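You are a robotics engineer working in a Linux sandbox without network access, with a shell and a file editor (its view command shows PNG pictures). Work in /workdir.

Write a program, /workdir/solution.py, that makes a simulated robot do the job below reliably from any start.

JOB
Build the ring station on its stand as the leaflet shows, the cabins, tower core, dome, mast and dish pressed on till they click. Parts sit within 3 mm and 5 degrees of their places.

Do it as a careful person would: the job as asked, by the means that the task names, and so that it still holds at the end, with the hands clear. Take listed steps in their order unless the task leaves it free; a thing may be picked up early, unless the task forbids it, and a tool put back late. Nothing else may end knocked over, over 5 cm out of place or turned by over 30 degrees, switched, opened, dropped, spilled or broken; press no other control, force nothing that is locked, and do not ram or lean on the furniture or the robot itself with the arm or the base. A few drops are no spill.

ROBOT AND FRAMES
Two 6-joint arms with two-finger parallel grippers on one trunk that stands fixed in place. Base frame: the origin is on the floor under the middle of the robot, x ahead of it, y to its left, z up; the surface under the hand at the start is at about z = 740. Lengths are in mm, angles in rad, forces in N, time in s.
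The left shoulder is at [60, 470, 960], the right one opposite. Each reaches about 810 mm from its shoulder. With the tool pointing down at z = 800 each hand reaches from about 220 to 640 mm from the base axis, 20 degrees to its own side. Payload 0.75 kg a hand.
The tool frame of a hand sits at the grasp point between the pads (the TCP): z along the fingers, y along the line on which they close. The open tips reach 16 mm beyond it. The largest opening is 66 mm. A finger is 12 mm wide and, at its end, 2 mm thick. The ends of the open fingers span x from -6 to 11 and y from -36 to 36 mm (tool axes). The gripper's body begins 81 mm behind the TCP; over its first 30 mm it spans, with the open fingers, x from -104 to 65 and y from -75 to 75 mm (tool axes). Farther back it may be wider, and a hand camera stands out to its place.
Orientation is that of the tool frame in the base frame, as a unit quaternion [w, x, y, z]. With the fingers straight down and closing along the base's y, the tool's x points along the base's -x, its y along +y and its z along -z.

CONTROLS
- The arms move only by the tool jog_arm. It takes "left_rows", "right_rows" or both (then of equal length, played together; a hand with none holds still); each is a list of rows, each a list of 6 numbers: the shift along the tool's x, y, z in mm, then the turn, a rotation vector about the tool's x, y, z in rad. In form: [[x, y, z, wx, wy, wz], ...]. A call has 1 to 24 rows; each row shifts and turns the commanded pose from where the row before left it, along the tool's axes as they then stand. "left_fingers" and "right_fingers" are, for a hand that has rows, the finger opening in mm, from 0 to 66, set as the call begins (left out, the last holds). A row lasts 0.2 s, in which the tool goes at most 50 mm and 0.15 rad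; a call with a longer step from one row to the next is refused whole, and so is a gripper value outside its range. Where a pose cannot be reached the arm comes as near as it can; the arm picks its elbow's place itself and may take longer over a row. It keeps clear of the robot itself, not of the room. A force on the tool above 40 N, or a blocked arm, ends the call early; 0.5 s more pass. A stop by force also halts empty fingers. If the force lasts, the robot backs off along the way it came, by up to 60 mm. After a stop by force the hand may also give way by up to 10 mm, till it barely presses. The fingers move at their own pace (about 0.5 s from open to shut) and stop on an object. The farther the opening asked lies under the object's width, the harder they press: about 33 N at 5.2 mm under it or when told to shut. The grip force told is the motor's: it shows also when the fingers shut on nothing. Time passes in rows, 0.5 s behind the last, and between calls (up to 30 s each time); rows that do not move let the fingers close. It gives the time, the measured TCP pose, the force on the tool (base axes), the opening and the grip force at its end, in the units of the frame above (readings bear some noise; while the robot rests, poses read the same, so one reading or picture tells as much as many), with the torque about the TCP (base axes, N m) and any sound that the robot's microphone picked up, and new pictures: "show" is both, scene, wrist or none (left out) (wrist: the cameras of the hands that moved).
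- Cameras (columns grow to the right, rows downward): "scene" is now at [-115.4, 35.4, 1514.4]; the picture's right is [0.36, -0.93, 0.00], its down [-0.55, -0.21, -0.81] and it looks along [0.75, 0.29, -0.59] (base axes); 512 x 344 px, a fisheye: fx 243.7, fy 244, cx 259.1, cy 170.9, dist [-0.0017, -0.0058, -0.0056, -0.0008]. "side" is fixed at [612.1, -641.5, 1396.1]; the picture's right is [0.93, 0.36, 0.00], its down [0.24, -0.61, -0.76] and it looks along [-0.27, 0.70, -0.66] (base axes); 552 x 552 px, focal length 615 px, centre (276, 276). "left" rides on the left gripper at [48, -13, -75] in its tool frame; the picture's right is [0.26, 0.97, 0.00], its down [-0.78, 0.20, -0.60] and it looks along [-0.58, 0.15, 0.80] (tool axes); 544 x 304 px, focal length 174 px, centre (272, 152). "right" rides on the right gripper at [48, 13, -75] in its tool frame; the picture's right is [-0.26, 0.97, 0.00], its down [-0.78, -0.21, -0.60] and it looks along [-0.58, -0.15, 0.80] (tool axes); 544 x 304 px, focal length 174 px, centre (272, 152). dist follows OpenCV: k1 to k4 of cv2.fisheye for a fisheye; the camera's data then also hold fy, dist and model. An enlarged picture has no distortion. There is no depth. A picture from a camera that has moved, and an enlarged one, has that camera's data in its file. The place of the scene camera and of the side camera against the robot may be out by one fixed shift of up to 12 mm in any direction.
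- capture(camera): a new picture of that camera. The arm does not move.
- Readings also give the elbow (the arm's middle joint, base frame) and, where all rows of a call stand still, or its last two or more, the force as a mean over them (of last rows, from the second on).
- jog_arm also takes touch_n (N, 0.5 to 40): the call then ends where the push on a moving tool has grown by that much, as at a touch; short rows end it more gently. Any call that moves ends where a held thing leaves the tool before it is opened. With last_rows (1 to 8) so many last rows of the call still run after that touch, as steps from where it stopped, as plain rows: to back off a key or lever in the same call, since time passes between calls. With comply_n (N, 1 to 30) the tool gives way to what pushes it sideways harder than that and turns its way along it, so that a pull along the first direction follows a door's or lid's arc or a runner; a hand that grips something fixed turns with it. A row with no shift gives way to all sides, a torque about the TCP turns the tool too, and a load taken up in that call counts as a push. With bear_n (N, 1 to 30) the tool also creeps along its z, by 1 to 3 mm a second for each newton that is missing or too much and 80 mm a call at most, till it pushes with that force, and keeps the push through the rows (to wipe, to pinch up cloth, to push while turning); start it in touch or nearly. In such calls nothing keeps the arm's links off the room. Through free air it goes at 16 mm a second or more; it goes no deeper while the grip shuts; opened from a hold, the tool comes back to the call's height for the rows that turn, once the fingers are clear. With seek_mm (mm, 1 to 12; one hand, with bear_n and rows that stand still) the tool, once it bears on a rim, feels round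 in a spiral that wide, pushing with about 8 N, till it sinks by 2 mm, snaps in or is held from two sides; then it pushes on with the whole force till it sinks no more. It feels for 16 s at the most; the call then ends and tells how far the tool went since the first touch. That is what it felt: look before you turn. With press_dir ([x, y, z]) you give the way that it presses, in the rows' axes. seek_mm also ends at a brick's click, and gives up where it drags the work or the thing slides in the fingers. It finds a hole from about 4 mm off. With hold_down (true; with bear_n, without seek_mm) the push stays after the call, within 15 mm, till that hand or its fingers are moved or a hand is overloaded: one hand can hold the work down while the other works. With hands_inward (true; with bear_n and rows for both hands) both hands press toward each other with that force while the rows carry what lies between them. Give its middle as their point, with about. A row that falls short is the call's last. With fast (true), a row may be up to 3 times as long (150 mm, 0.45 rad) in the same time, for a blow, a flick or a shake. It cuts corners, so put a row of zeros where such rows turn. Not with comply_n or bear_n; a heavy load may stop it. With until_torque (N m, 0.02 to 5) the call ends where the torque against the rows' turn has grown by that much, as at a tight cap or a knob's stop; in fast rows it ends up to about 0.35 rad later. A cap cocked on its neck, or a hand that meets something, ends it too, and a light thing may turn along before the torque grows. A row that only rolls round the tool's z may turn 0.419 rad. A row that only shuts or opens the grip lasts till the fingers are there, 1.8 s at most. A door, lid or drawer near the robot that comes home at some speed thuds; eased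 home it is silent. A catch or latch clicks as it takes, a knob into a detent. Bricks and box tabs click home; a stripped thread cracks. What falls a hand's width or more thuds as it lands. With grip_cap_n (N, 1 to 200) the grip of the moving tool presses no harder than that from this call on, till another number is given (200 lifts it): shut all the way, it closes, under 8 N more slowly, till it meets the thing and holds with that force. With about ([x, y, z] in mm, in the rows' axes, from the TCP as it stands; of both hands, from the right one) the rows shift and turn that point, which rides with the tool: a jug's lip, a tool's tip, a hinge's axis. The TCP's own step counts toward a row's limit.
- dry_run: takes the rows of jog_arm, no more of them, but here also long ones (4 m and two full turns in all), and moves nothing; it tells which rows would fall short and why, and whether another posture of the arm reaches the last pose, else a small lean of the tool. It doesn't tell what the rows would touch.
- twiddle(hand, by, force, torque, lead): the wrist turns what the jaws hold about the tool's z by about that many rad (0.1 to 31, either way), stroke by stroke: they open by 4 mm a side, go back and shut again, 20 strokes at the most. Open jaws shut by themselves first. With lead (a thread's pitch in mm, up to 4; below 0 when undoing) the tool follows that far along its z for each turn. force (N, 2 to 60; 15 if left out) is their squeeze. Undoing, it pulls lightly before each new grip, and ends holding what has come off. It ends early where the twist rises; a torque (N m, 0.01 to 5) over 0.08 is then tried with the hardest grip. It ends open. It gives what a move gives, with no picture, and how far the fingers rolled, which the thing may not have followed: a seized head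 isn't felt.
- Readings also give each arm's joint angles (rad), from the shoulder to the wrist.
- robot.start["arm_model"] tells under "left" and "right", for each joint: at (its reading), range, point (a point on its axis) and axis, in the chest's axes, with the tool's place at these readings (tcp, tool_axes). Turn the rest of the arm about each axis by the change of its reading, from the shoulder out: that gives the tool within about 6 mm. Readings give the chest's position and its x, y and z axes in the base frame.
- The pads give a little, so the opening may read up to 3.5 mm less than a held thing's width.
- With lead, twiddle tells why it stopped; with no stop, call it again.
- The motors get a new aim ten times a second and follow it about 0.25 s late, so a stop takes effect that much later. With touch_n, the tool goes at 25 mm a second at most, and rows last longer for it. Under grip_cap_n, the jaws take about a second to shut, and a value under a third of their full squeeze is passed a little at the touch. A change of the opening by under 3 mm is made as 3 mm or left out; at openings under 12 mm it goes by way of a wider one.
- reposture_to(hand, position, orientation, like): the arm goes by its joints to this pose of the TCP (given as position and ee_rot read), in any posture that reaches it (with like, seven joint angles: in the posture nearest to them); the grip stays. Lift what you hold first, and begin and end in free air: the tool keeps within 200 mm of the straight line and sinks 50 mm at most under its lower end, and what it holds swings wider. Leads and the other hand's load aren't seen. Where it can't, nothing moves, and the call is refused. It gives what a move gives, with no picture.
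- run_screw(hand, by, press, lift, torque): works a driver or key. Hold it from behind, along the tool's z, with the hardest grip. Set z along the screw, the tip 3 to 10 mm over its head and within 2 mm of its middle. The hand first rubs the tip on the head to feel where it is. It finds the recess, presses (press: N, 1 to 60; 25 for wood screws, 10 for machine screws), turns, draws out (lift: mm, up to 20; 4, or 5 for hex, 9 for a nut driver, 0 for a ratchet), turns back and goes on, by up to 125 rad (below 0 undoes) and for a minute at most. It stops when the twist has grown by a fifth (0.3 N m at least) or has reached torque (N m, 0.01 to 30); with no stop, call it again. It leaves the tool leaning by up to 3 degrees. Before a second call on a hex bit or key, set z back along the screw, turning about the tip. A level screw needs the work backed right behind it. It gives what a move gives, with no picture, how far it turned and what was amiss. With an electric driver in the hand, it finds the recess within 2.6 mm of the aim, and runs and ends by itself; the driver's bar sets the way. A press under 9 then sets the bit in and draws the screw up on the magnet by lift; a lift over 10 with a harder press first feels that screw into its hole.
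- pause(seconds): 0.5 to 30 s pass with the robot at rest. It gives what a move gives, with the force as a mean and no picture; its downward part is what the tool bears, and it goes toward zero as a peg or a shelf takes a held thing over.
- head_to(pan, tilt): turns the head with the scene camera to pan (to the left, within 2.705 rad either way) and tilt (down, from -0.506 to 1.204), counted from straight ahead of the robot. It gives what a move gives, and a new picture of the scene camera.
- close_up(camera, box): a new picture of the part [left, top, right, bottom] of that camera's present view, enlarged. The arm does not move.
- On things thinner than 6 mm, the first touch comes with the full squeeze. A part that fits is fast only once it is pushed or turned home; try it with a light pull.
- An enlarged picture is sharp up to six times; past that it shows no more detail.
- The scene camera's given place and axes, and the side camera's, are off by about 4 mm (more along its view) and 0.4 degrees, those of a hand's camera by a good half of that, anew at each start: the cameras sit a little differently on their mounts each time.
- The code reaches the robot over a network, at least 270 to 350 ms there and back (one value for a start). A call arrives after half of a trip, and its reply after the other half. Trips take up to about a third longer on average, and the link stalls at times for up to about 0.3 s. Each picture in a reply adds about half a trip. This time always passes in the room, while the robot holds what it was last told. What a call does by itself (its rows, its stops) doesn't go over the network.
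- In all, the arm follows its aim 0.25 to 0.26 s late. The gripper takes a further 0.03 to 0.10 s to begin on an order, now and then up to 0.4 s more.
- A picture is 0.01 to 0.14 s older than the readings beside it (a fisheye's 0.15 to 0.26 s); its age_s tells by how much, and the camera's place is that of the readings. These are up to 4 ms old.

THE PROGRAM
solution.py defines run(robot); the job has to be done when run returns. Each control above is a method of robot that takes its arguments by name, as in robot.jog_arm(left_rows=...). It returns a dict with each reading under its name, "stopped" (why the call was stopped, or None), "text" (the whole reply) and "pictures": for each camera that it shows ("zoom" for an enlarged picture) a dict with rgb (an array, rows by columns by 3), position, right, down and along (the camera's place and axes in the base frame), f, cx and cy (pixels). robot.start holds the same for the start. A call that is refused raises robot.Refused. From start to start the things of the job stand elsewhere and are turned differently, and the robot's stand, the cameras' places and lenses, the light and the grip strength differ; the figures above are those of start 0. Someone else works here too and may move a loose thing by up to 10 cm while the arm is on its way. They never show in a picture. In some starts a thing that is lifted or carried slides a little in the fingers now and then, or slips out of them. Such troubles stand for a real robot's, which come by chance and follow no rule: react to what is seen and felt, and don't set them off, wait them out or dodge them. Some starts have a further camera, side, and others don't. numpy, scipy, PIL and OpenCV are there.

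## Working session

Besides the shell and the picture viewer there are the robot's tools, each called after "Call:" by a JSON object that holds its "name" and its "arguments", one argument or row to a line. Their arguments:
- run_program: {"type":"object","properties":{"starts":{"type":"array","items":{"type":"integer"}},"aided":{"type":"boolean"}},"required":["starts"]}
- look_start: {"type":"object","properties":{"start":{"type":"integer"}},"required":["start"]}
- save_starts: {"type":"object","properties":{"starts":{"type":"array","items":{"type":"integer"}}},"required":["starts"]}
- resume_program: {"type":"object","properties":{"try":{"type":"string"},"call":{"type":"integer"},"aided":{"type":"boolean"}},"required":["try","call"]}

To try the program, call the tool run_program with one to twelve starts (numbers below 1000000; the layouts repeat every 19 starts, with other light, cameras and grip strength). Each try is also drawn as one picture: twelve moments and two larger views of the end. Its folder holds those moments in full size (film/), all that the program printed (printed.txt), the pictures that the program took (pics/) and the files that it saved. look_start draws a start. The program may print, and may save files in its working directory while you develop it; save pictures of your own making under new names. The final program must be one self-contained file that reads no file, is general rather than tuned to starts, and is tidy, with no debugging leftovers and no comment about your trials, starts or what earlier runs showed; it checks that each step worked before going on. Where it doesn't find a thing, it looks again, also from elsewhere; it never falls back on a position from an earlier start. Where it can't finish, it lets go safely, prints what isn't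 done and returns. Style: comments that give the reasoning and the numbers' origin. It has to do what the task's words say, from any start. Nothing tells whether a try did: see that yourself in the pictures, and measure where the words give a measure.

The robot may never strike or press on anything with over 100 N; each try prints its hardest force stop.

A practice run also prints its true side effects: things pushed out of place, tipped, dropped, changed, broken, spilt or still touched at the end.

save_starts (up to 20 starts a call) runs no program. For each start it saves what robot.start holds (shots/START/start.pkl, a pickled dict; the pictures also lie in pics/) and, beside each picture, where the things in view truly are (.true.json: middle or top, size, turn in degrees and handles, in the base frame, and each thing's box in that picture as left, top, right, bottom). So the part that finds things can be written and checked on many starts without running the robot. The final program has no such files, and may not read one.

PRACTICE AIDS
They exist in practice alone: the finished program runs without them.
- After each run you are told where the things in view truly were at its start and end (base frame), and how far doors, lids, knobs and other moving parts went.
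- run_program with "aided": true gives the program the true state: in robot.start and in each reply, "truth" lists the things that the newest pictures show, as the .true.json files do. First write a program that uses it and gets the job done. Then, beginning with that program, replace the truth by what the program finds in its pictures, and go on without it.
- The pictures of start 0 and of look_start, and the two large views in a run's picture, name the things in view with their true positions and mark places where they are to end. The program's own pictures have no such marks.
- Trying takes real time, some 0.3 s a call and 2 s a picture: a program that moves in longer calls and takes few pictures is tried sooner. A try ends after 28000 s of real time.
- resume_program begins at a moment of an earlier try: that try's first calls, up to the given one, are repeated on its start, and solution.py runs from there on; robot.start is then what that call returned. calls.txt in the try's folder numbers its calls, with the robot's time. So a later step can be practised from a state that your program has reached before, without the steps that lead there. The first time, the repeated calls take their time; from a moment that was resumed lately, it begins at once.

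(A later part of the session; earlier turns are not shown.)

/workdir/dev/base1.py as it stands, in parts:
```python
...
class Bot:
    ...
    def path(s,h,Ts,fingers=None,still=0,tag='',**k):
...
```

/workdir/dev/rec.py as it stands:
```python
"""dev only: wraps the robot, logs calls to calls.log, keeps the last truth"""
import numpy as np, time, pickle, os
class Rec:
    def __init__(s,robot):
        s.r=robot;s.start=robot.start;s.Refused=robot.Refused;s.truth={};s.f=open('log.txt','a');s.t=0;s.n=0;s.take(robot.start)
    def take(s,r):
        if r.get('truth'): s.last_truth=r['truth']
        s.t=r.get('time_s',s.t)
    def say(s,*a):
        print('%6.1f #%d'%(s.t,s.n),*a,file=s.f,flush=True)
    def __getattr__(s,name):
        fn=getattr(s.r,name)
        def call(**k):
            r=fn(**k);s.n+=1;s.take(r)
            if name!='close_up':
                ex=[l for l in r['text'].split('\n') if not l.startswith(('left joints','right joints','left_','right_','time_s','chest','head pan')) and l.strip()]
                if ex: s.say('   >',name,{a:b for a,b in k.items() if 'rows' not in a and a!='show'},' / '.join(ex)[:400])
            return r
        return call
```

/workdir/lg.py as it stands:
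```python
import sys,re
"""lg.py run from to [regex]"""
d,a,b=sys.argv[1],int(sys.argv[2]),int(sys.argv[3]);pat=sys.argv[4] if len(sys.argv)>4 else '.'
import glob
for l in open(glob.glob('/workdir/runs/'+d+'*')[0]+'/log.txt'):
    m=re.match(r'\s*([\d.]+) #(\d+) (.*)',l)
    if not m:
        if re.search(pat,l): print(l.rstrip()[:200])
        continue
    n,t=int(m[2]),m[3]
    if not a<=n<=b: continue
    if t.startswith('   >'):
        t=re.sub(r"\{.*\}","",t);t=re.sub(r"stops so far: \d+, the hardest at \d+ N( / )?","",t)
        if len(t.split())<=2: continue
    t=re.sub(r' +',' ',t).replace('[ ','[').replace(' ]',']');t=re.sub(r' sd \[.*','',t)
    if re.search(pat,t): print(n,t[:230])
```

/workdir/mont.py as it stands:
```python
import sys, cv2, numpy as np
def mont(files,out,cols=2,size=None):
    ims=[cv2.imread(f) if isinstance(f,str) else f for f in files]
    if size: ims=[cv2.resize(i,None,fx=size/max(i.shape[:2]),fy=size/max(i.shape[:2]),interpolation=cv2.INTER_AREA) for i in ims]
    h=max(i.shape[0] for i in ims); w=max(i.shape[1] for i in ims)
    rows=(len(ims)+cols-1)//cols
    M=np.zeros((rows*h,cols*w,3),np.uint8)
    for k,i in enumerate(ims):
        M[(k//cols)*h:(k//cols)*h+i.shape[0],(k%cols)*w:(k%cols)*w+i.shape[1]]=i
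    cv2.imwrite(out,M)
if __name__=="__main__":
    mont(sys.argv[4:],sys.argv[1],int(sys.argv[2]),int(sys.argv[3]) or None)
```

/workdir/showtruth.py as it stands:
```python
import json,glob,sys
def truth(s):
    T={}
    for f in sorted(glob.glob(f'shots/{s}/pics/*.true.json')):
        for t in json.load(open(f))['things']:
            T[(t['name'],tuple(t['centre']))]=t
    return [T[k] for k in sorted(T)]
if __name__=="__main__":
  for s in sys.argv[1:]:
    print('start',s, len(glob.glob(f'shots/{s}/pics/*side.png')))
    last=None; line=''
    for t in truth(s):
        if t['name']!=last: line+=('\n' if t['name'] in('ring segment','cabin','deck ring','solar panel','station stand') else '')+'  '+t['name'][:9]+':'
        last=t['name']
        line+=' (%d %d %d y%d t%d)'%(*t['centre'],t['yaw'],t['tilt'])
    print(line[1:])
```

```bash
cd /workdir/dev; (python3 t_plan.py 0 1 > /tmp/a.txt & python3 t_plan.py 3 7 > /tmp/b.txt; wait); cat /tmp/a.txt /tmp/b.txt
```

```text
0 [431.  -8.] 30s Lseg 0.6 -6/-7 | Lseg 1.7 -21/-21 | Lseg 1.7 -21/-21 | Lseg 9.9 -6/-7>(340,50) | Rseg 3.5 7/7 | Lcab 0.3 -12/-14 | Lcab 0.4 -12/-14 | Lcab 3.0 -35/-35 | Lcab 3.4 -34/-35 | Rcor 11.2 -20/69>(430,-300) | Rcor 0.4 -14/-14 | Rdec 1.8 -12/-14 | Rdom 1.7 -12/-14 | Rmas 4.5 8/-82 | Rdis 0.4 -20/-21 | Rpan 0.4 -14/-14 | Rpan 6.8 -46/-49
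1 [433. -14.] 24s Lseg 0.5 -6/-7 | Lseg 1.3 -20/-21 | Lseg 1.9 -20/-21 | segment NONE | Lcab 0.3 -13/-14 | Lcab 0.5 -13/-14 | Lcab 3.4 -33/-35 | Lcab 4.5 -26/-35 | Rcor 6.2 21/-69 | Rdec 0.4 -14/-14 | Rdom 2.4 -10/-14 | mast NONE | Rdis 0.5 -18/-21 | Rpan 0.4 -16/-14 | Rpan 5.9 -48/-49
3 [368. -16.] 24s Lseg 0.6 -7/-7 | Lseg 1.1 -13/-14 | Lseg 5.2 7/7 | segment NONE | Lcab 0.4 -7/-7 | Lcab 1.4 -35/-35 | Lcab 1.7 -24/-27 | Lcab 7.4 -14/-14>(460,210) | Lcab 2.0 -21/-21 | Rcor 4.0 27/-62 | Rdec 0.5 -8/-7 | Rdom 3.9 -14/-14 | Rmas 12.9 14/-75 | Rdis 0.4 -15/-14 | Rpan 0.4 -15/-14 | Rpan 1.4 -16/-14
7 [497. -64.] 20s Lseg 2.7 -28/-28 | Lseg 2.9 -35/-35 | Lseg 3.6 -27/-28 | Lseg 23.1 -35/-35>(408,2) | Rseg 4.6 -14/-14 | Lcab 1.3 -28/-28 | Lcab 1.8 -20/-21 | Lcab 10.4 -29/-27>(400,-30) | Rcab 0.6 -14/-14 | Lcab 7.8 8/7>(400,120) | Rcab 2.2 -35/-35 | Rcor 4.9 21/-69 | Rdec 0.5 -14/-14 | Rdom 2.5 3/-14 | mast NONE | Rdis 0.4 -20/-21 | Rpan 0.4 -15/-14 | panel NONE
```

```bash
cd /workdir; cat > solution.py <<'E'
import sys; sys.path[:0]=['/workdir/src','/workdir/dev']
import devrun
def run(robot): devrun.run(robot,most=4)
E
```

```text
(no output)
```

Call:
{"name": "run_program", "arguments": {
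  "starts": [2,4,5,6,8,9],
  "aided": true
}}

```text
start 2: the program ran to its end; ended at 1297 s after 821 calls; force stops 0; side effects: none; picture: runs/022_start2/film.png
truly, at the start (base frame, mm): station stand middle [506.0, -56.0, 773.0], turned -89.0 degrees; ring segment middle [665.0, 270.0, 745.0], turned 109.0 degrees; cabin middle [588.0, 127.0, 754.0], turned -90.0 degrees; ring segment middle [534.0, 241.0, 750.0], turned -90.0 degrees; cabin middle [524.0, 127.0, 754.0], turned -90.0 degrees; ring segment middle [476.0, 241.0, 750.0], turned -90.0 degrees; cabin middle [458.0, 145.0, 754.0], turned 95.0 degrees; ring segment middle [418.0, 240.0, 750.0], turned -90.0 degrees; cabin middle [383.0, 129.0, 754.0], turned -10.0 degrees; deck ring middle [515.0, -299.0, 750.0], turned 138.0 degrees; solar panel middle [596.0, -239.0, 785.0], turned -93.0 degrees; solar panel middle [591.0, -329.0, 785.0], turned -93.0 degrees; tower core middle [501.0, -207.0, 759.0], turned -123.0 degrees; dome middle [431.0, -216.0, 756.0], turned -93.0 degrees; mast middle [449.0, -329.0, 751.0], turned -76.0 degrees; radar dish middle [393.0, -337.0, 754.0], turned -8.0 degrees
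truly, at the end (base frame, mm): station stand middle [505.0, -56.0, 773.0], turned -91.0 degrees; ring segment middle [453.0, -107.0, 793.0], turned 135.0 degrees; cabin middle [585.0, -57.0, 807.0], turned 0.0 degrees; ring segment middle [556.0, -5.0, 793.0], turned -46.0 degrees; cabin middle [425.0, -55.0, 807.0], turned 179.0 degrees; ring segment middle [555.0, -108.0, 793.0], turned -136.0 degrees; cabin middle [504.0, -136.0, 807.0], turned 90.0 degrees; ring segment middle [454.0, -4.0, 793.0], turned 44.0 degrees; cabin middle [506.0, 24.0, 807.0], turned -90.0 degrees; deck ring middle [505.0, -56.0, 837.0], turned 89.0 degrees; solar panel middle [505.0, -8.0, 827.0], turned -90.0 degrees; solar panel middle [503.0, -104.0, 827.0], turned 89.0 degrees; tower core middle [505.0, -56.0, 820.0], turned 71.0 degrees; dome middle [505.0, -56.0, 854.0], turned 1.0 degrees; mast middle [505.0, -56.0, 877.0], turned -93.0 degrees; radar dish middle [505.0, -56.0, 900.0], turned -177.0 degrees

start 4: the program ran to its end; ended at 694 s after 462 calls; force stops 0; side effects: none; picture: runs/022_start4/film.png
truly, at the start (base frame, mm): station stand middle [402.0, -166.0, 773.0], turned 171.0 degrees; ring segment middle [590.0, 152.0, 745.0], turned -79.0 degrees; cabin middle [484.0, 9.0, 754.0], turned -92.0 degrees; ring segment middle [434.0, 125.0, 750.0], turned -92.0 degrees; cabin middle [420.0, 11.0, 754.0], turned -92.0 degrees; ring segment middle [376.0, 127.0, 750.0], turned -92.0 degrees; cabin middle [349.0, 32.0, 754.0], turned -47.0 degrees; ring segment middle [302.0, 142.0, 750.0], turned 102.0 degrees; cabin middle [292.0, 15.0, 754.0], turned -92.0 degrees; deck ring middle [412.0, -433.0, 750.0], turned -90.0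 degrees; solar panel middle [487.0, -347.0, 785.0], turned -90.0 degrees; solar panel middle [486.0, -437.0, 785.0], turned -90.0 degrees; tower core middle [444.0, -365.0, 759.0], turned -23.0 degrees; dome middle [356.0, -338.0, 756.0], turned 3.0 degrees; mast middle [360.0, -378.0, 751.0], turned 152.0 degrees; radar dish middle [312.0, -479.0, 754.0], turned 80.0 degrees
truly, at the end (base frame, mm): station stand middle [402.0, -166.0, 773.0], turned 171.0 degrees; ring segment middle [359.0, -107.0, 793.0], turned 36.0 degrees; cabin middle [414.0, -87.0, 807.0], turned -99.0 degrees; ring segment middle [444.0, -224.0, 793.0], turned -144.0 degrees; cabin middle [481.0, -179.0, 807.0], turned -9.0 degrees; ring segment middle [460.0, -123.0, 793.0], turned -54.0 degrees; cabin middle [323.0, -153.0, 807.0], turned -9.0 degrees; ring segment middle [343.0, -208.0, 793.0], turned 126.0 degrees; cabin middle [389.0, -245.0, 807.0], turned -99.0 degrees; deck ring middle [412.0, -433.0, 750.0], turned -90.0 degrees; solar panel middle [487.0, -347.0, 785.0], turned -90.0 degrees; solar panel middle [486.0, -437.0, 785.0], turned -90.0 degrees; tower core middle [444.0, -365.0, 759.0], turned -23.0 degrees; dome middle [356.0, -338.0, 756.0], turned 3.0 degrees; mast middle [360.0, -378.0, 751.0], turned 152.0 degrees; radar dish middle [312.0, -479.0, 754.0], turned 80.0 degrees

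start 5: the program ran to its end; ended at 481 s after 294 calls; force stops 0; side effects: st arc0 on the floor; picture: runs/022_start5/film.png
truly, at the start (base frame, mm): station stand middle [526.0, -150.0, 773.0], turned 89.0 degrees; ring segment middle [662.0, 128.0, 745.0], turned 22.0 degrees; cabin middle [530.0, 35.0, 754.0], turned -6.0 degrees; ring segment middle [492.0, 126.0, 750.0], turned -90.0 degrees; cabin middle [482.0, 12.0, 754.0], turned -90.0 degrees; ring segment middle [434.0, 126.0, 750.0], turned -90.0 degrees; cabin middle [421.0, -6.0, 754.0], turned -78.0 degrees; ring segment middle [376.0, 126.0, 750.0], turned -90.0 degrees; cabin middle [326.0, 15.0, 754.0], turned 175.0 degrees; deck ring middle [448.0, -418.0, 750.0], turned -137.0 degrees; solar panel middle [543.0, -354.0, 785.0], turned -90.0 degrees; solar panel middle [543.0, -444.0, 785.0], turned -90.0 degrees; tower core middle [506.0, -330.0, 759.0], turned -30.0 degrees; dome middle [401.0, -338.0, 756.0], turned -17.0 degrees; mast middle [319.0, -287.0, 746.0], turned 96.0 degrees; radar dish middle [345.0, -477.0, 754.0], turned -149.0 degrees
truly, at the end (base frame, mm): station stand middle [526.0, -150.0, 773.0], turned 88.0 degrees; ring segment middle [293.0, 422.0, 5.0], turned 34.0 degrees; cabin middle [531.0, 35.0, 754.0], turned -6.0 degrees; ring segment middle [476.0, -97.0, 793.0], turned 43.0 degrees; cabin middle [483.0, 12.0, 754.0], turned -90.0 degrees; ring segment middle [576.0, -202.0, 793.0], turned -137.0 degrees; cabin middle [422.0, -6.0, 754.0], turned -78.0 degrees; ring segment middle [474.0, -199.0, 793.0], turned 133.0 degrees; cabin middle [326.0, 15.0, 754.0], turned 176.0 degrees; deck ring middle [448.0, -418.0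, 750.0], turned -137.0 degrees; solar panel middle [543.0, -354.0, 785.0], turned -90.0 degrees; solar panel middle [543.0, -444.0, 785.0], turned -90.0 degrees; tower core middle [506.0, -330.0, 759.0], turned -30.0 degrees; dome middle [401.0, -338.0, 756.0], turned -17.0 degrees; mast middle [319.0, -287.0, 746.0], turned 96.0 degrees; radar dish middle [345.0, -477.0, 754.0], turned -149.0 degrees

start 6: the program ran to its end; ended at 1387 s after 893 calls; force stops 0; side effects: none; picture: runs/022_start6/film.png
truly, at the start (base frame, mm): station stand middle [420.0, -66.0, 773.0], turned -179.0 degrees; ring segment middle [550.0, 226.0, 750.0], turned -90.0 degrees; cabin middle [546.0, 112.0, 754.0], turned -90.0 degrees; ring segment middle [492.0, 226.0, 750.0], turned -90.0 degrees; cabin middle [475.0, 96.0, 754.0], turned 79.0 degrees; ring segment middle [434.0, 226.0, 750.0], turned -90.0 degrees; cabin middle [418.0, 112.0, 754.0], turned -90.0 degrees; ring segment middle [376.0, 226.0, 750.0], turned -90.0 degrees; cabin middle [354.0, 112.0, 754.0], turned -90.0 degrees; deck ring middle [472.0, -332.0, 750.0], turned -90.0 degrees; solar panel middle [546.0, -245.0, 785.0], turned -90.0 degrees; solar panel middle [546.0, -335.0, 785.0], turned -90.0 degrees; tower core middle [481.0, -210.0, 759.0], turned -18.0 degrees; dome middle [400.0, -248.0, 756.0], turned -9.0 degrees; mast middle [564.0, -173.0, 746.0], turned 88.0 degrees; radar dish middle [347.0, -326.0, 754.0], turned 91.0 degrees
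truly, at the end (base frame, mm): station stand middle [421.0, -66.0, 773.0], turned -178.0 degrees; ring segment middle [473.0, -115.0, 793.0], turned -133.0 degrees; cabin middle [501.0, -64.0, 807.0], turned -178.0 degrees; ring segment middle [368.0, -16.0, 793.0], turned 47.0 degrees; cabin middle [423.0, -146.0, 807.0], turned -89.0 degrees; ring segment middle [470.0, -13.0, 793.0], turned -43.0 degrees; cabin middle [418.0, 14.0, 807.0], turned -88.0 degrees; ring segment middle [371.0, -119.0, 793.0], turned 137.0 degrees; cabin middle [341.0, -68.0, 807.0], turned 2.0 degrees; deck ring middle [421.0, -66.0, 837.0], turned -105.0 degrees; solar panel middle [557.0, -243.0, 785.0], turned -91.0 degrees; solar panel middle [373.0, -66.0, 827.0], turned 2.0 degrees; tower core middle [421.0, -66.0, 820.0], turned -62.0 degrees; dome middle [421.0, -66.0, 854.0], turned 12.0 degrees; mast middle [421.0, -66.0, 877.0], turned 144.0 degrees; radar dish middle [421.0, -66.0, 900.0], turned 48.0 degrees

start 8: the program ran to its end; ended at 1142 s after 755 calls; force stops 0; side effects: st tower tipped; st panel0 is still touched; picture: runs/022_start8/film.png
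truly, at the start (base frame, mm): station stand middle [398.0, -57.0, 773.0], turned -97.0 degrees; ring segment middle [610.0, 261.0, 745.0], turned -104.0 degrees; cabin middle [496.0, 112.0, 754.0], turned -90.0 degrees; ring segment middle [442.0, 226.0, 750.0], turned -90.0 degrees; cabin middle [432.0, 112.0, 754.0], turned -90.0 degrees; ring segment middle [384.0, 226.0, 750.0], turned -90.0 degrees; cabin middle [368.0, 112.0, 754.0], turned -90.0 degrees; ring segment middle [326.0, 226.0, 750.0], turned -90.0 degrees; cabin middle [277.0, 136.0, 754.0], turned 11.0 degrees; deck ring middle [413.0, -337.0, 750.0], turned -88.0 degrees; solar panel middle [483.0, -247.0, 785.0], turned -88.0 degrees; solar panel middle [487.0, -337.0, 785.0], turned -88.0 degrees; tower core middle [371.0, -245.0, 759.0], turned 15.0 degrees; dome middle [356.0, -303.0, 756.0], turned -90.0 degrees; mast middle [307.0, -376.0, 751.0], turned -134.0 degrees; radar dish middle [441.0, -258.0, 754.0], turned -27.0 degrees
truly, at the end (base frame, mm): station stand middle [397.0, -57.0, 773.0], turned -96.0 degrees; ring segment middle [443.0, -113.0, 793.0], turned -141.0 degrees; cabin middle [318.0, -48.0, 807.0], turned 174.0 degrees; ring segment middle [352.0, -1.0, 793.0], turned 39.0 degrees; cabin middle [389.0, -136.0, 807.0], turned -96.0 degrees; ring segment middle [454.0, -11.0, 793.0], turned -51.0 degrees; cabin middle [406.0, 23.0, 807.0], turned 84.0 degrees; ring segment middle [341.0, -102.0, 793.0], turned 129.0 degrees; cabin middle [477.0, -65.0, 807.0], turned -6.0 degrees; deck ring middle [397.0, -57.0, 837.0], turned 139.0 degrees; solar panel middle [505.0, -258.0, 977.0], turned -122.0 degrees; solar panel middle [392.0, -104.0, 827.0], turned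 84.0 degrees; tower core middle [397.0, -57.0, 820.0], turned -63.0 degrees; dome middle [397.0, -57.0, 854.0], turned -138.0 degrees; mast middle [397.0, -57.0, 878.0], turned 116.0 degrees; radar dish middle [397.0, -57.0, 901.0], turned 164.0 degrees

start 9: the program ran to its end; ended at 341 s after 217 calls; force stops 0; side effects: st arc3 is still touched; picture: runs/022_start9/film.png
truly, at the start (base frame, mm): station stand middle [423.0, -66.0, 773.0], turned -10.0 degrees; ring segment middle [634.0, 172.0, 745.0], turned 103.0 degrees; cabin middle [489.0, 126.0, 754.0], turned -91.0 degrees; ring segment middle [437.0, 241.0, 750.0], turned -91.0 degrees; cabin middle [425.0, 127.0, 754.0], turned -91.0 degrees; ring segment middle [379.0, 242.0, 750.0], turned -91.0 degrees; cabin middle [361.0, 128.0, 754.0], turned -91.0 degrees; ring segment middle [357.0, 347.0, 745.0], turned 169.0 degrees; cabin middle [276.0, 198.0, 754.0], turned -165.0 degrees; deck ring middle [433.0, -330.0, 750.0], turned -116.0 degrees; solar panel middle [496.0, -245.0, 785.0], turned -90.0 degrees; solar panel middle [496.0, -335.0, 785.0], turned -90.0 degrees; tower core middle [450.0, -236.0, 759.0], turned 157.0 degrees; dome middle [371.0, -224.0, 756.0], turned 138.0 degrees; mast middle [316.0, -221.0, 751.0], turned -13.0 degrees; radar dish middle [308.0, -344.0, 754.0], turned 180.0 degrees
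truly, at the end (base frame, mm): station stand middle [423.0, -66.0, 773.0], turned -10.0 degrees; ring segment middle [364.0, -108.0, 793.0], turned 125.0 degrees; cabin middle [489.0, 126.0, 754.0], turned -91.0 degrees; ring segment middle [382.0, -7.0, 793.0], turned 35.0 degrees; cabin middle [425.0, 127.0, 754.0], turned -91.0 degrees; ring segment middle [482.0, -24.0, 793.0], turned -55.0 degrees; cabin middle [361.0, 128.0, 754.0], turned -91.0 degrees; ring segment middle [395.0, 275.0, 871.0], turned 178.0 degrees; cabin middle [276.0, 198.0, 754.0], turned -165.0 degrees; deck ring middle [433.0, -330.0, 750.0], turned -116.0 degrees; solar panel middle [496.0, -245.0, 785.0], turned -90.0 degrees; solar panel middle [496.0, -335.0, 785.0], turned -90.0 degrees; tower core middle [450.0, -236.0, 759.0], turned 157.0 degrees; dome middle [371.0, -224.0, 756.0], turned 138.0 degrees; mast middle [316.0, -221.0, 751.0], turned -13.0 degrees; radar dish middle [308.0, -344.0, 754.0], turned 180.0 degrees
```

```bash
cd /workdir; for s in 2 4 5 6 8 9; do echo "== $s"; python3 lg.py 022_start$s 0 9999 'TROUBLE|placed|heard|^pick|end cpu|Error' | cut -c1-140 | awk '/jog_arm|reposture/{printf "%s ", $0; next}{print}' | sed 's/  */ /g; s/> reposture_to heard://g; s/> jog_arm heard://g; s/match //; s/width [0-9.]*//'; done
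```

```text
== 2
68 pick left segment cost 2.2 lean 29  [533.57 265.99 748.68] 
108 placed segment 0.94 n 478 [-0.57 -0.19 0.71 0.46 -0.41 -0.15]
111 pick left segment cost 2.8 lean 34  [416.94 270.1 749.9] 
150 placed segment 0.93 n 336 [-0.5 -0.36 1.09 0.57 -2.44 -0.11]
153 pick left segment cost 3.6 lean 35  [653.99 264.05 744.98] 
200 placed segment 0.92 n 364 [0.05 -0.07 1.18 0.35 -3.52 0.11]
203 pick left segment cost 6.5 lean 9  [480.43 240.81 748.68] relay
229 pick right segment cost 1.0 lean 21  [416.32 20.32 742.88] 
271 placed segment 0.96 n 433 [0.08 0.25 1.84 -0.29 -1.19 -0.08]
277 pick left cabin cost 1.0 lean 28  [522.06 126.45 751.24] 
310  snap 314 placed cabin clicked 0.83 n 458 [-0.65 -0.2 1.39 -0.31 3.6 -0.12]
318 pick left cabin cost 1.2 lean 28  [379.83 132.11 750.74] 
347  snap 351 placed cabin clicked 0.92 n 466 [-0.24 -0.31 1.94 -0.01 0.52 0.31]
354 pick left cabin cost 5.9 lean 2  [453.87 144.69 750.17] relay
378 pick right cabin cost 0.5 lean 16  [402.02 29.37 744.28] 
413  snap 417 placed cabin clicked 0.78 n 392 [0.22 0.08 1.83 1.24 -0.72 0.34]
424 pick left cabin cost 8.8 lean 21  [585.42 126.51 750.2] relay
450 pick right cabin cost 3.1 lean 35  [399.19 122.17 749.03] 
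483  snap 487 placed cabin clicked 0.88 n 461 [0.77 -0.45 0.55 0.28 -1.2 0.53]
491 pick right core cost 12.3 lean 21  [512.59 -219.63 755.45] relay
514 pick right core cost 0.7 lean 20  [462.69 -272.84 762.15] 
545  snap 549 placed core clicked 0.82 n 175 [-0.02 0.01 1.09 -0.19 0.19 0.61]
552 pick right deck cost 0.9 lean 14  [509.72 -299.55 747.87] 
592 placed deck 0.95 n 231 [0.1 -0.1 1.04 1.08 -0.02 0.3]
595 pick right dome cost 2.6 lean 21  [426.95 -217.62 748.52] 
645  snap 649 placed dome clicked 1.00 n 137 [0.14 -0.36 1.31 -0.14 0.17 -0.]
652 pick right mast cost 6.0 lean 8  [443.68 -330.26 746.76] 
680  snap 684 placed mast clicked 0.69 n 180 [0.46 0.01 -1.32 -0.04 -0.05 0.04]
687 pick right dish cost 0.8 lean 21  [384.48 -337.95 756.24] 
718  snap 722 placed dish clicked 0.89 n 266 [0.15 0.06 0.78 -0.04 0.74 -0.43]
725 pick right panel cost 0.8 lean 15  [586.34 -331.39 806.22] 
763 placed panel 0.87 n 298 [-1. 0.43 5.9 1.49 0.62 -0.31]
781 placed panel 0.75 n 430 [-0.01 0.74 -2.34 -1.87 0.22 0.58]
784 pick right panel cost 5.7 lean 56  [595.27 -238.84 813.89] 
818 placed panel 0.72 n 427 [0.46 -1.52 -1.49 -2.21 -0.24 0.02]
821 end cpu 81 mem 218
== 4
70 pick right segment cost 2.1 lean 35  [383.39 118.17 749.24] 
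104 placed segment 0.95 n 469 [-0.12 0.12 0.6 -0.47 -0.23 0.21]
107 pick right segment cost 3.3 lean 35  [297.36 131.19 750.07] 
140 placed segment 0.95 n 400 [-0.11 -0.11 1. 0.64 -2.18 -0.18]
145 pick left segment cost 6.9 lean 14  [440.69 113.97 749.5] relay
171 pick right segment cost 1.4 lean 21  [388.51 77.94 748.76] 
208 placed segment 0.96 n 386 [-0.18 0.01 1.01 -0.03 -2.13 -0.21]
213 pick left segment cost 7.8 lean 21  [594.18 170.98 745.76] relay
241 pick right segment cost 1.5 lean 21  [348.79 106.6 748.51] 
278 placed segment 0.99 n 465 [-0.15 -0.15 0.76 0.06 -0.3 0.12]
281 pick right cabin cost 1.8 lean 14  [292.32 18.08 750.09] 
312  snap 316 placed cabin clicked 0.82 n 500 [-0. -0.15 1.07 0.18 0.11 -0.07]
320 pick right cabin cost 0.7 lean 21  [423.83 15.27 750.71] 
350  snap 354 placed cabin clicked 0.93 n 500 [0.78 -0.02 1.45 -0.12 -2.75 -0.03]
357 pick right cabin cost 1.2 lean 14  [349.16 37.04 750.45] 
401  snap 404 placed cabin clicked 0.89 n 387 [-0.69 -0.21 1.59 0.24 3.13 0.01]
409 pick left cabin cost 2.8 lean 34  [485.18 11.05 751.95] 
438  snap 442 placed cabin clicked 0.87 n 460 [-0.19 -0.04 1.33 0.24 1.13 0.33]
442 TROUBLE no hand can take the core
450 TROUBLE no hand can take the core
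456 TROUBLE no hand can take the core
462 TROUBLE no hand can take the core
462 end cpu 64 mem 217
== 5
71 pick right segment cost 2.0 lean 28  [383.63 110.98 748.47] 
108 placed segment 0.92 n 480 [-0.35 0.01 0.99 -0.22 -0.52 0.08]
111 pick right segment cost 8.3 lean 28  [433.37 85.45 748.52] 
156 placed segment 0.93 n 319 [-0.51 0.03 0.28 -0.03 0.62 -0.03]
161 pick left segment cost 6.6 lean 3  [504.65 122.04 748.26] relay
186 pick right segment cost 2.1 lean 15  [355.93 33.85 747.71] 
222 placed segment 0.93 n 420 [-0.53 -0.16 0.93 0.35 -2.55 -0.08]
228 pick left segment cost 22.1 lean 34  [663.51 130.74 744.47] relay
255 pick right segment cost 7.3 lean 35  [377.82 99.82 749.5] 
268  thud / stopped in row 7 (right hand): the held thing left the tool; the commanded pose is now the measured one 268 TROUBLE stopped in row 7 (right hand): the held thing left the tool; the commanded pose is now the measured one
268 TROUBLE the segment slipped out
279 TROUBLE no hand can take the segment
292 TROUBLE no hand can take the segment
294 end cpu 42 mem 224
== 6
67 pick left segment cost 1.1 lean 21  [510.87 238.09 750.22] 
108 placed segment 0.90 n 355 [-0.28 0.1 1.5 0.22 -3.17 0.15]
111 pick left segment cost 1.6 lean 21  [448.33 249.11 749.51] 
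151 placed segment 0.94 n 480 [-0.18 -0.29 0.93 0.19 -1.09 -0.46]
154 pick left segment cost 3.5 lean 36  [395.13 209.68 750.28] 
191 placed segment 0.94 n 434 [-0.1 0.1 1.42 -0.6 -1.6 -0.08]
194 pick left segment cost 9.1 lean 6  [564.83 195.54 748.83] relay
218 pick left segment cost 8.8 lean 6  [376.57 165.98 747.96] relay
243 pick left segment cost 8.8 lean 6  [468.97 220.82 748.52] relay
268 pick left segment cost 8.8 lean 6  [375.23 166.18 748.24] relay
293 pick right segment cost 2.6 lean 1  [341.95 27.56 741.4] 
331 placed segment 0.93 n 294 [-0.36 0.19 1.12 -1.09 -0.91 0.23]
336 pick left cabin cost 0.8 lean 21  [363.82 106.9 751.12] 
368  snap 372 placed cabin clicked 0.90 n 467 [-0.29 -0.03 0.93 0.37 0.82 0.1]
375 pick left cabin cost 1.1 lean 12  [429.6 106.68 750.69] 
408  snap 412 placed cabin clicked 0.75 n 477 [0.08 0.04 0.2 1.76 0.79 -0.07]
415 pick left cabin cost 9.0 lean 19  [557.63 106.25 751.4] relay
441 pick right cabin cost 3.0 lean 35  [402.96 124.39 750.61] 
475  snap 479 placed cabin clicked 0.93 n 464 [-0.2 -0.33 1.34 -0.22 0.13 0.16]
484 pick left cabin cost 8.1 lean 7  [486.64 90.85 750.41] relay
509 pick right cabin cost 2.3 lean 28  [374.34 123.34 750.89] 
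540  snap 544 placed cabin clicked 0.92 n 358 [0.26 0.5 0.86 1.85 -0.68 -0.39]
547 pick right core cost 3.8 lean 28  [479.05 -211.69 754.24] 
580  snap 584 placed core clicked 0.76 n 294 [0.06 0.04 0.17 -0.19 -0.01 -0.15]
587 pick right deck cost 0.6 lean 7  [477.57 -335.11 748.43] 
620 placed deck 0.99 n 274 [0.02 0.14 0.63 0.84 -0.87 -0.3]
624 pick right dome cost 1.6 lean 0  [407.19 -250.55 747.55] 
654  snap 658 placed dome clicked 1.00 n 122 [-0.05 -0.08 0.92 0.19 0.38 0.12]
662 pick right mast cost 9.8 lean 15  [574.29 -178.97 743.41] relay
687 pick right mast cost 4.0 lean 34  [490.78 -331.09 750.62] 
700 TROUBLE the mast was not caught
717 pick right mast cost 4.1 lean 35  [494.47 -329.99 750.91] 
730 TROUBLE the mast was not caught
743 pick right mast cost 3.9 lean 28  [497.93 -328.38 749.67] 
755 TROUBLE the mast was not caught
768 pick right mast cost 6.5 lean 8  [502.24 -328.88 748.67] 
797  snap 801 placed mast clicked 0.72 n 187 [0.12 -0.06 -0.59 -0.29 0.08 -0.07]
804 pick right dish cost 0.6 lean 12  [364.38 -323.34 756.56] 
830  snap 834 placed dish clicked 0.87 n 335 [0.57 -0.34 0.19 -0.19 -0.81 0.02]
837 pick right panel cost 1.0 lean 7  [561.55 -337.66 808.43] 
876 placed panel 0.69 n 380 [1.44 -0.1 -0.33 1.79 1.87 -0.23]
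891 TROUBLE the panel is not where it was
893 end cpu 133 mem 211
== 8
69 pick left segment cost 0.8 lean 15  [458.48 220.63 749.16] 
107 placed segment 0.97 n 358 [-0.21 -0.28 1.13 -0.05 -0.74 -0.08]
113 pick left segment cost 2.2 lean 28  [397.96 205.16 750.31] 
150 placed segment 0.96 n 365 [-0.43 -0.38 0.76 -0.09 -0.94 0.03]
153 pick left segment cost 5.2 lean 21  [342.82 223.49 748.74] 
191 placed segment 0.96 n 426 [-0.55 -0.11 0.69 -0.08 -0.69 0.01]
200 pick left segment cost 16.8 lean 15  [606.87 214.14 742.66] relay
226 pick right segment cost 4.8 lean 20  [318.97 123.91 749.07] 
266 placed segment 0.90 n 483 [0.05 0.22 1.93 -0.57 -1.32 0.17]
272 pick left cabin cost 0.6 lean 14  [371.83 107.88 750.34] 
304  snap 308 placed cabin clicked 0.90 n 477 [-0.64 -0.28 1.86 0.57 0.92 -0.06]
311 pick left cabin cost 1.7 lean 14  [502.52 105.41 750.64] 
341  snap 345 placed cabin clicked 0.95 n 344 [-0.54 -0.26 0.19 -0.21 1.88 0.29]
348 pick left cabin cost 6.1 lean 14  [435.51 106.33 750.04] relay
370 pick right cabin cost 0.5 lean 15  [306.2 29.07 744.84] 
401  snap 405 placed cabin clicked 0.83 n 500 [-0.1 0.17 0.41 0.54 0.76 -0.07]
410 pick left cabin cost 8.6 lean 21  [279.86 134.13 748.12] relay
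438 pick right cabin cost 2.6 lean 26  [369.76 122.28 750.71] 
470  snap 474 placed cabin clicked 0.91 n 366 [0.83 -0.04 -0.41 -0.19 -1.11 0.19]
477 pick right core cost 3.6 lean 35  [365.24 -237.85 752.56] 
510  snap 514 placed core clicked 0.64 n 272 [0.01 -0.13 0.27 -0.01 -0.3 -0.15]
517 pick right deck cost 0.9 lean 14  [407.39 -342. 746.91] 
553 placed deck 0.96 n 222 [-0.02 0.19 1.14 0.09 0.39 0.47]
556 pick right dome cost 1.5 lean 1  [352.94 -307.49 746.44] 
585  snap 589 placed dome clicked 1.00 n 134 [-0.48 -0.07 1.39 0.05 0.15 0.19]
592 pick right mast cost 4.4 lean 28  [302.01 -379.69 748.11] 
623  snap 627 placed mast clicked 0.72 n 206 [-0.04 -0.52 -0.09 -0.29 0.19 -0.33]
630 pick right dish cost 0.7 lean 14  [436.35 -264.21 755.45] 
659  snap 663 placed dish clicked 0.72 n 273 [-0.11 -0.32 0.6 -0.13 1.13 -0.04]
666 pick right panel cost 0.6 lean 13  [484.55 -344.66 806.05] 
709 placed panel 0.92 n 337 [-0.25 0.92 0.72 3.56 1.53 -0.19]
712 pick right panel cost 0.6 lean 10  [480.03 -252.59 798.23] 
724  pop 726 TROUBLE the stand is not where it was
735 TROUBLE the stand is not to be seen
744 TROUBLE the stand is not to be seen
753 TROUBLE the stand is not to be seen
755 end cpu 104 mem 215
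== 9
66 pick left segment cost 1.4 lean 20  [451.37 253.57 749.78] 
108 placed segment 0.92 n 321 [-0.2 0.23 1.63 1.09 -3.37 0.04]
111 pick left segment cost 2.5 lean 35  [391.73 223.4 748.82] 
146 placed segment 0.96 n 411 [-0.41 0.2 0.77 -0.05 0.04 0.08]
149 pick left segment cost 4.8 lean 35  [637.95 151.41 743.97] 
187 placed segment 0.92 n 356 [-0.46 -0.05 1.29 0.37 -2.21 -0.08]
191 pick left segment cost 6.7 lean 14  [335.67 347.67 743.] relay
204 TROUBLE there is nowhere to put the segment
209 TROUBLE there is nowhere to put the segment
212 TROUBLE there is nowhere to put the segment
215 TROUBLE there is nowhere to put the segment
217 end cpu 40 mem 221
```

View /workdir/runs/022_start2/film.png

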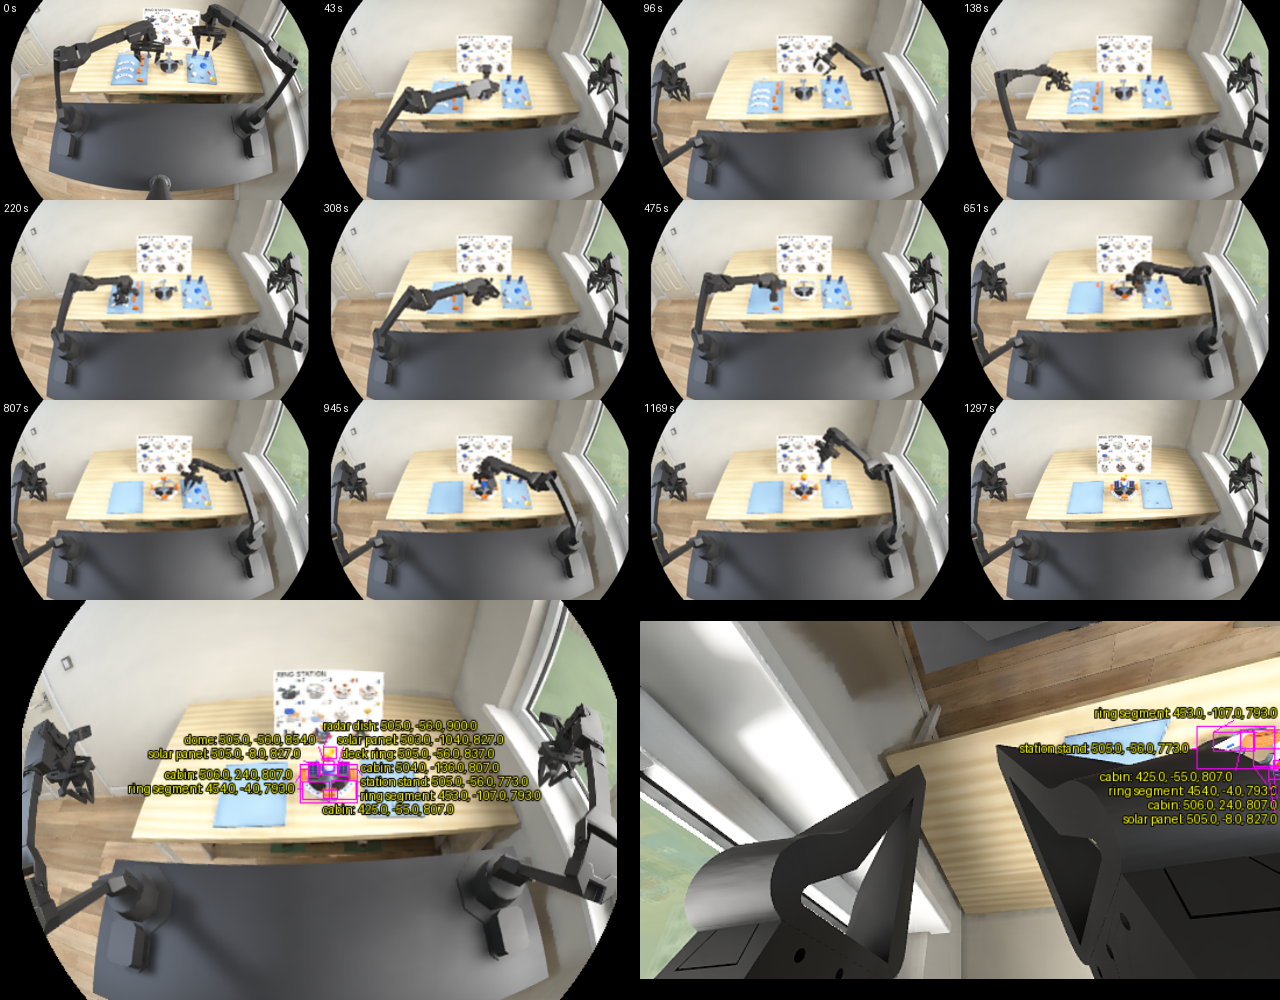

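```bash
cd /workdir; python3 lg.py 022_start8 700 740 | cut -c1-170; echo; python3 lg.py 022_start5 225 294 | cut -c1-200; ls runs/022_start8/film runs/022_start8/dbg | tail -12; grep -n "" runs/022_start8/calls.txt | sed -n 718,728p | cut -c1-200
```

```text
700 lowered 10.5 [-0.41 -0.89 -11.24 -0.12 -0.02 -0.07] [0. -0.5 3.1]
701 lowered 7.5 [-1.36 -1.55 -9.55 -0.18 0.07 -0.02] [0.7 0.8 3.]
702 pushed 3 [1.7 1.63 -4.8 0.26 -0.37 0.03] [1.4 0.9 2.6]
703 lowered 4.0 [0.56 0.43 -3.99 0.36 -0.48 0.01] [-1. -1.6 2.8]
704 lowered 0.5 [-0.22 -0.04 -0.95 0.38 -0.42 0.06] [0.2 0.3 2.9]
705 pressed 4 [0.46 1.03 2.93 0.18 -0.21 0.18] [5.5 3.6 9.9]
706 relaxed [-0.02 0.37 3.57 0.04 0.01 0.19] [0.9 1. 3.5]
709 station match 0.79 n 243 [0.62 0.27 0.1 -0.2 0.16 -0.04]
709 placed panel match 0.92 n 337 [-0.25 0.92 0.72 3.56 1.53 -0.19]
709 == checkpoint panel 14 cpu 89
712 inspect panel match 0.94 rim 0.76 [-10.11 -1.11 -8.05] tilt 7.3
712 pick right panel cost 0.6 lean 10 width 4 [480.03 -252.59 798.23] 
716 second match 0.61 n 423 [-0.33 -0.21 0.01]
720 at grasp [0.44 -0.12 -0.1 -0.2 -0.06 -0.06]
721 gripped 1.8
724  > reposture_to heard: pop
725 held match 0.82 n 270 [-1.21 0.15 -0.13 -2.16 -0.07 0.3]
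726 station match 0.23 n 192 [0.21 -0.44 -0.47 0.01 -0.02 0.25]
726 TROUBLE the stand is not where it was
735 TROUBLE the stand is not to be seen

228 inspect segment match 0.93 rim 0.95 [3.97 -3.27 0.75] tilt 0.9
228 pick left segment cost 22.1 lean 34 width 17 [663.51 130.74 744.47] relay
231 second match 0.88 n 408 [0.88 -0.66 0.28]
237 at grasp [-1.67 2.02 -2.83 0.49 1.08 0.15]
238 gripped 16.6
242 held match 0.93 n 353 [8.07 0.75 5.85 -5.29 0.06 6.75]
245 held match 0.90 n 363 [-0.04 0.01 -0.04 -0.13 -0.08 -0.15]
248 set down segment [-0.91 1.09 -3.25 -0.04 0.45 0.37]
250 == checkpoint segment 3 cpu 31
255 inspect segment match 0.96 rim 0.97 [-5.54 0.5 0.44] tilt 0.3
255 pick right segment cost 7.3 lean 35 width 17 [377.82 99.82 749.5] 
259 second match 0.95 n 425 [0.17 0.19 -0.4]
265 at grasp [-1.47 -0.34 -0.29 -0.12 0.32 0.12]
266 gripped 16.8
268  > jog_arm heard: thud / stopped in row 7 (right hand): the held thing left the tool; the commanded pose is now the measured one
268 TROUBLE stopped in row 7 (right hand): the held thing left the tool; the commanded pose is now the measured one
268 TROUBLE the segment slipped out
276 == checkpoint segment 3 cpu 34
279 inspect segment match 0.82 rim 0.80 [82.58 47.72 -11.66] tilt 138.6
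279 == checkpoint segment 3 cpu 36
279 TROUBLE no hand can take the segment
289 == checkpoint segment 3 cpu 38
292 inspect segment match 0.91 rim 0.91 [58.87 43.03 -15.28] tilt 131.0
292 == checkpoint segment 3 cpu 41
292 TROUBLE no hand can take the segment
294 end cpu 42 mem 224
00_0s.png
01_41s.png
02_91s.png
03_137s.png
04_194s.png
05_266s.png
06_416s.png
07_571s.png
08_706s.png
09_826s.png
10_1023s.png
11_1142s.png
718:718 1098.0 s reposture_to
719:719 1100.4 s jog_arm
720:720 1101.5 s reposture_to
721:721 1103.0 s jog_arm
722:722 1105.4 s jog_arm
723:723 1109.1 s jog_arm
724:724 1110.2 s reposture_to
725:725 1110.5 s close_up
726:726 1111.1 s close_up
727:727 1114.7 s jog_arm
728:728 1115.8 s reposture_to
```

View /workdir/runs/022_start8/film.png

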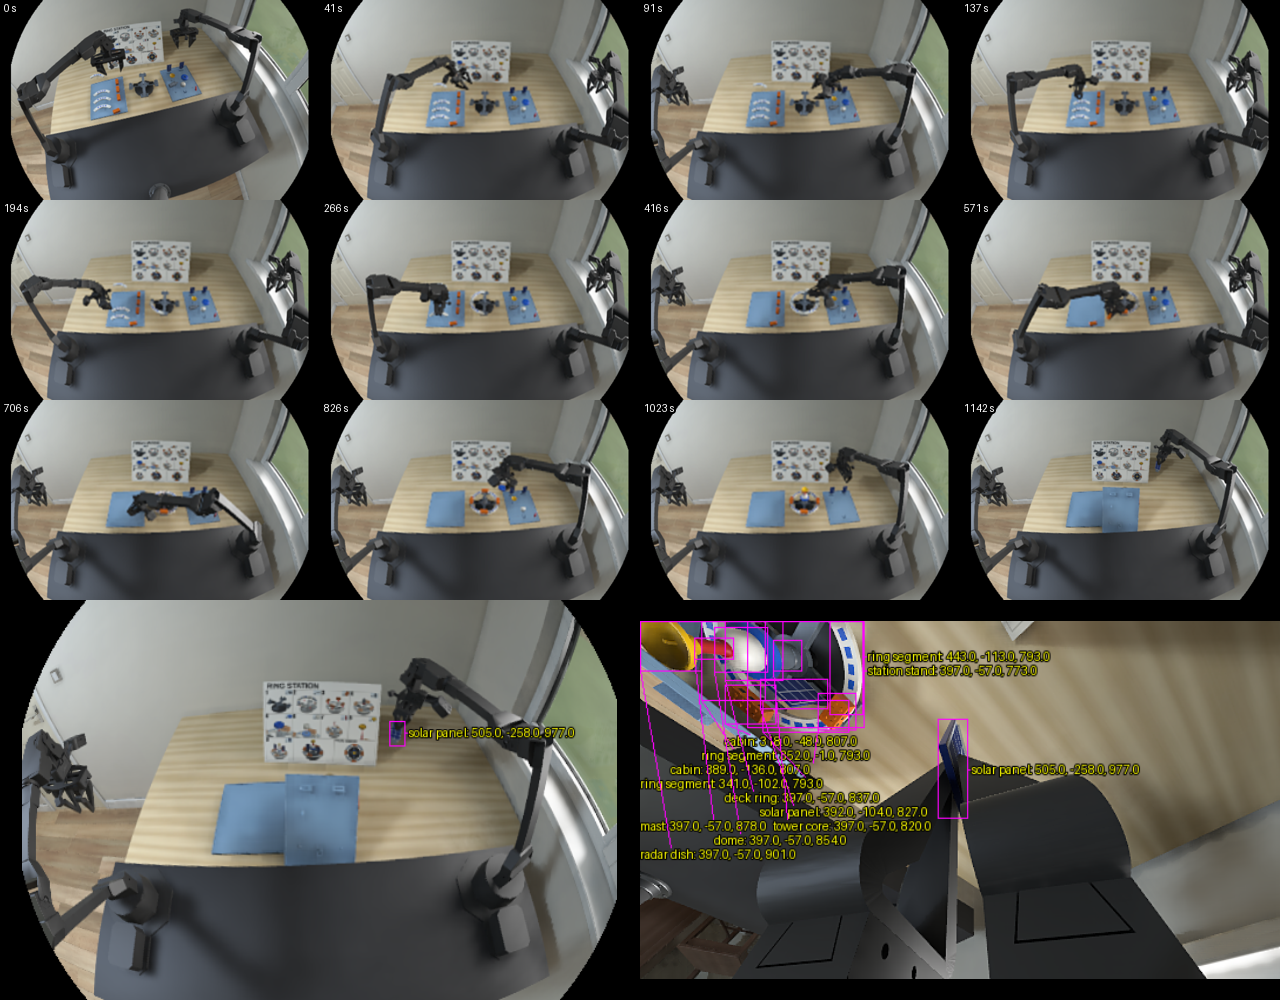

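```bash
cd /workdir; D=runs/022_start8/dbg; ls $D | grep -E '^0(66|67|71|72).*jpg'; python3 mont.py /tmp/m.png 2 640 $D/0666_inspect.jpg $D/0712_inspect.jpg $D/0716_second.jpg $D/0726_station.jpg; D=runs/022_start5/dbg; python3 mont.py /tmp/m2.png 2 640 $D/0228_inspect.jpg $D/0231_second.jpg $D/0255_inspect.jpg $D/0259_second.jpg $D/0279_inspect.jpg $D/0292_inspect.jpg
```

```text
0663_placed.jpg
0663_station.jpg
0666_inspect.jpg
0670_second.jpg
0712_inspect.jpg
0716_second.jpg
0726_station.jpg
```

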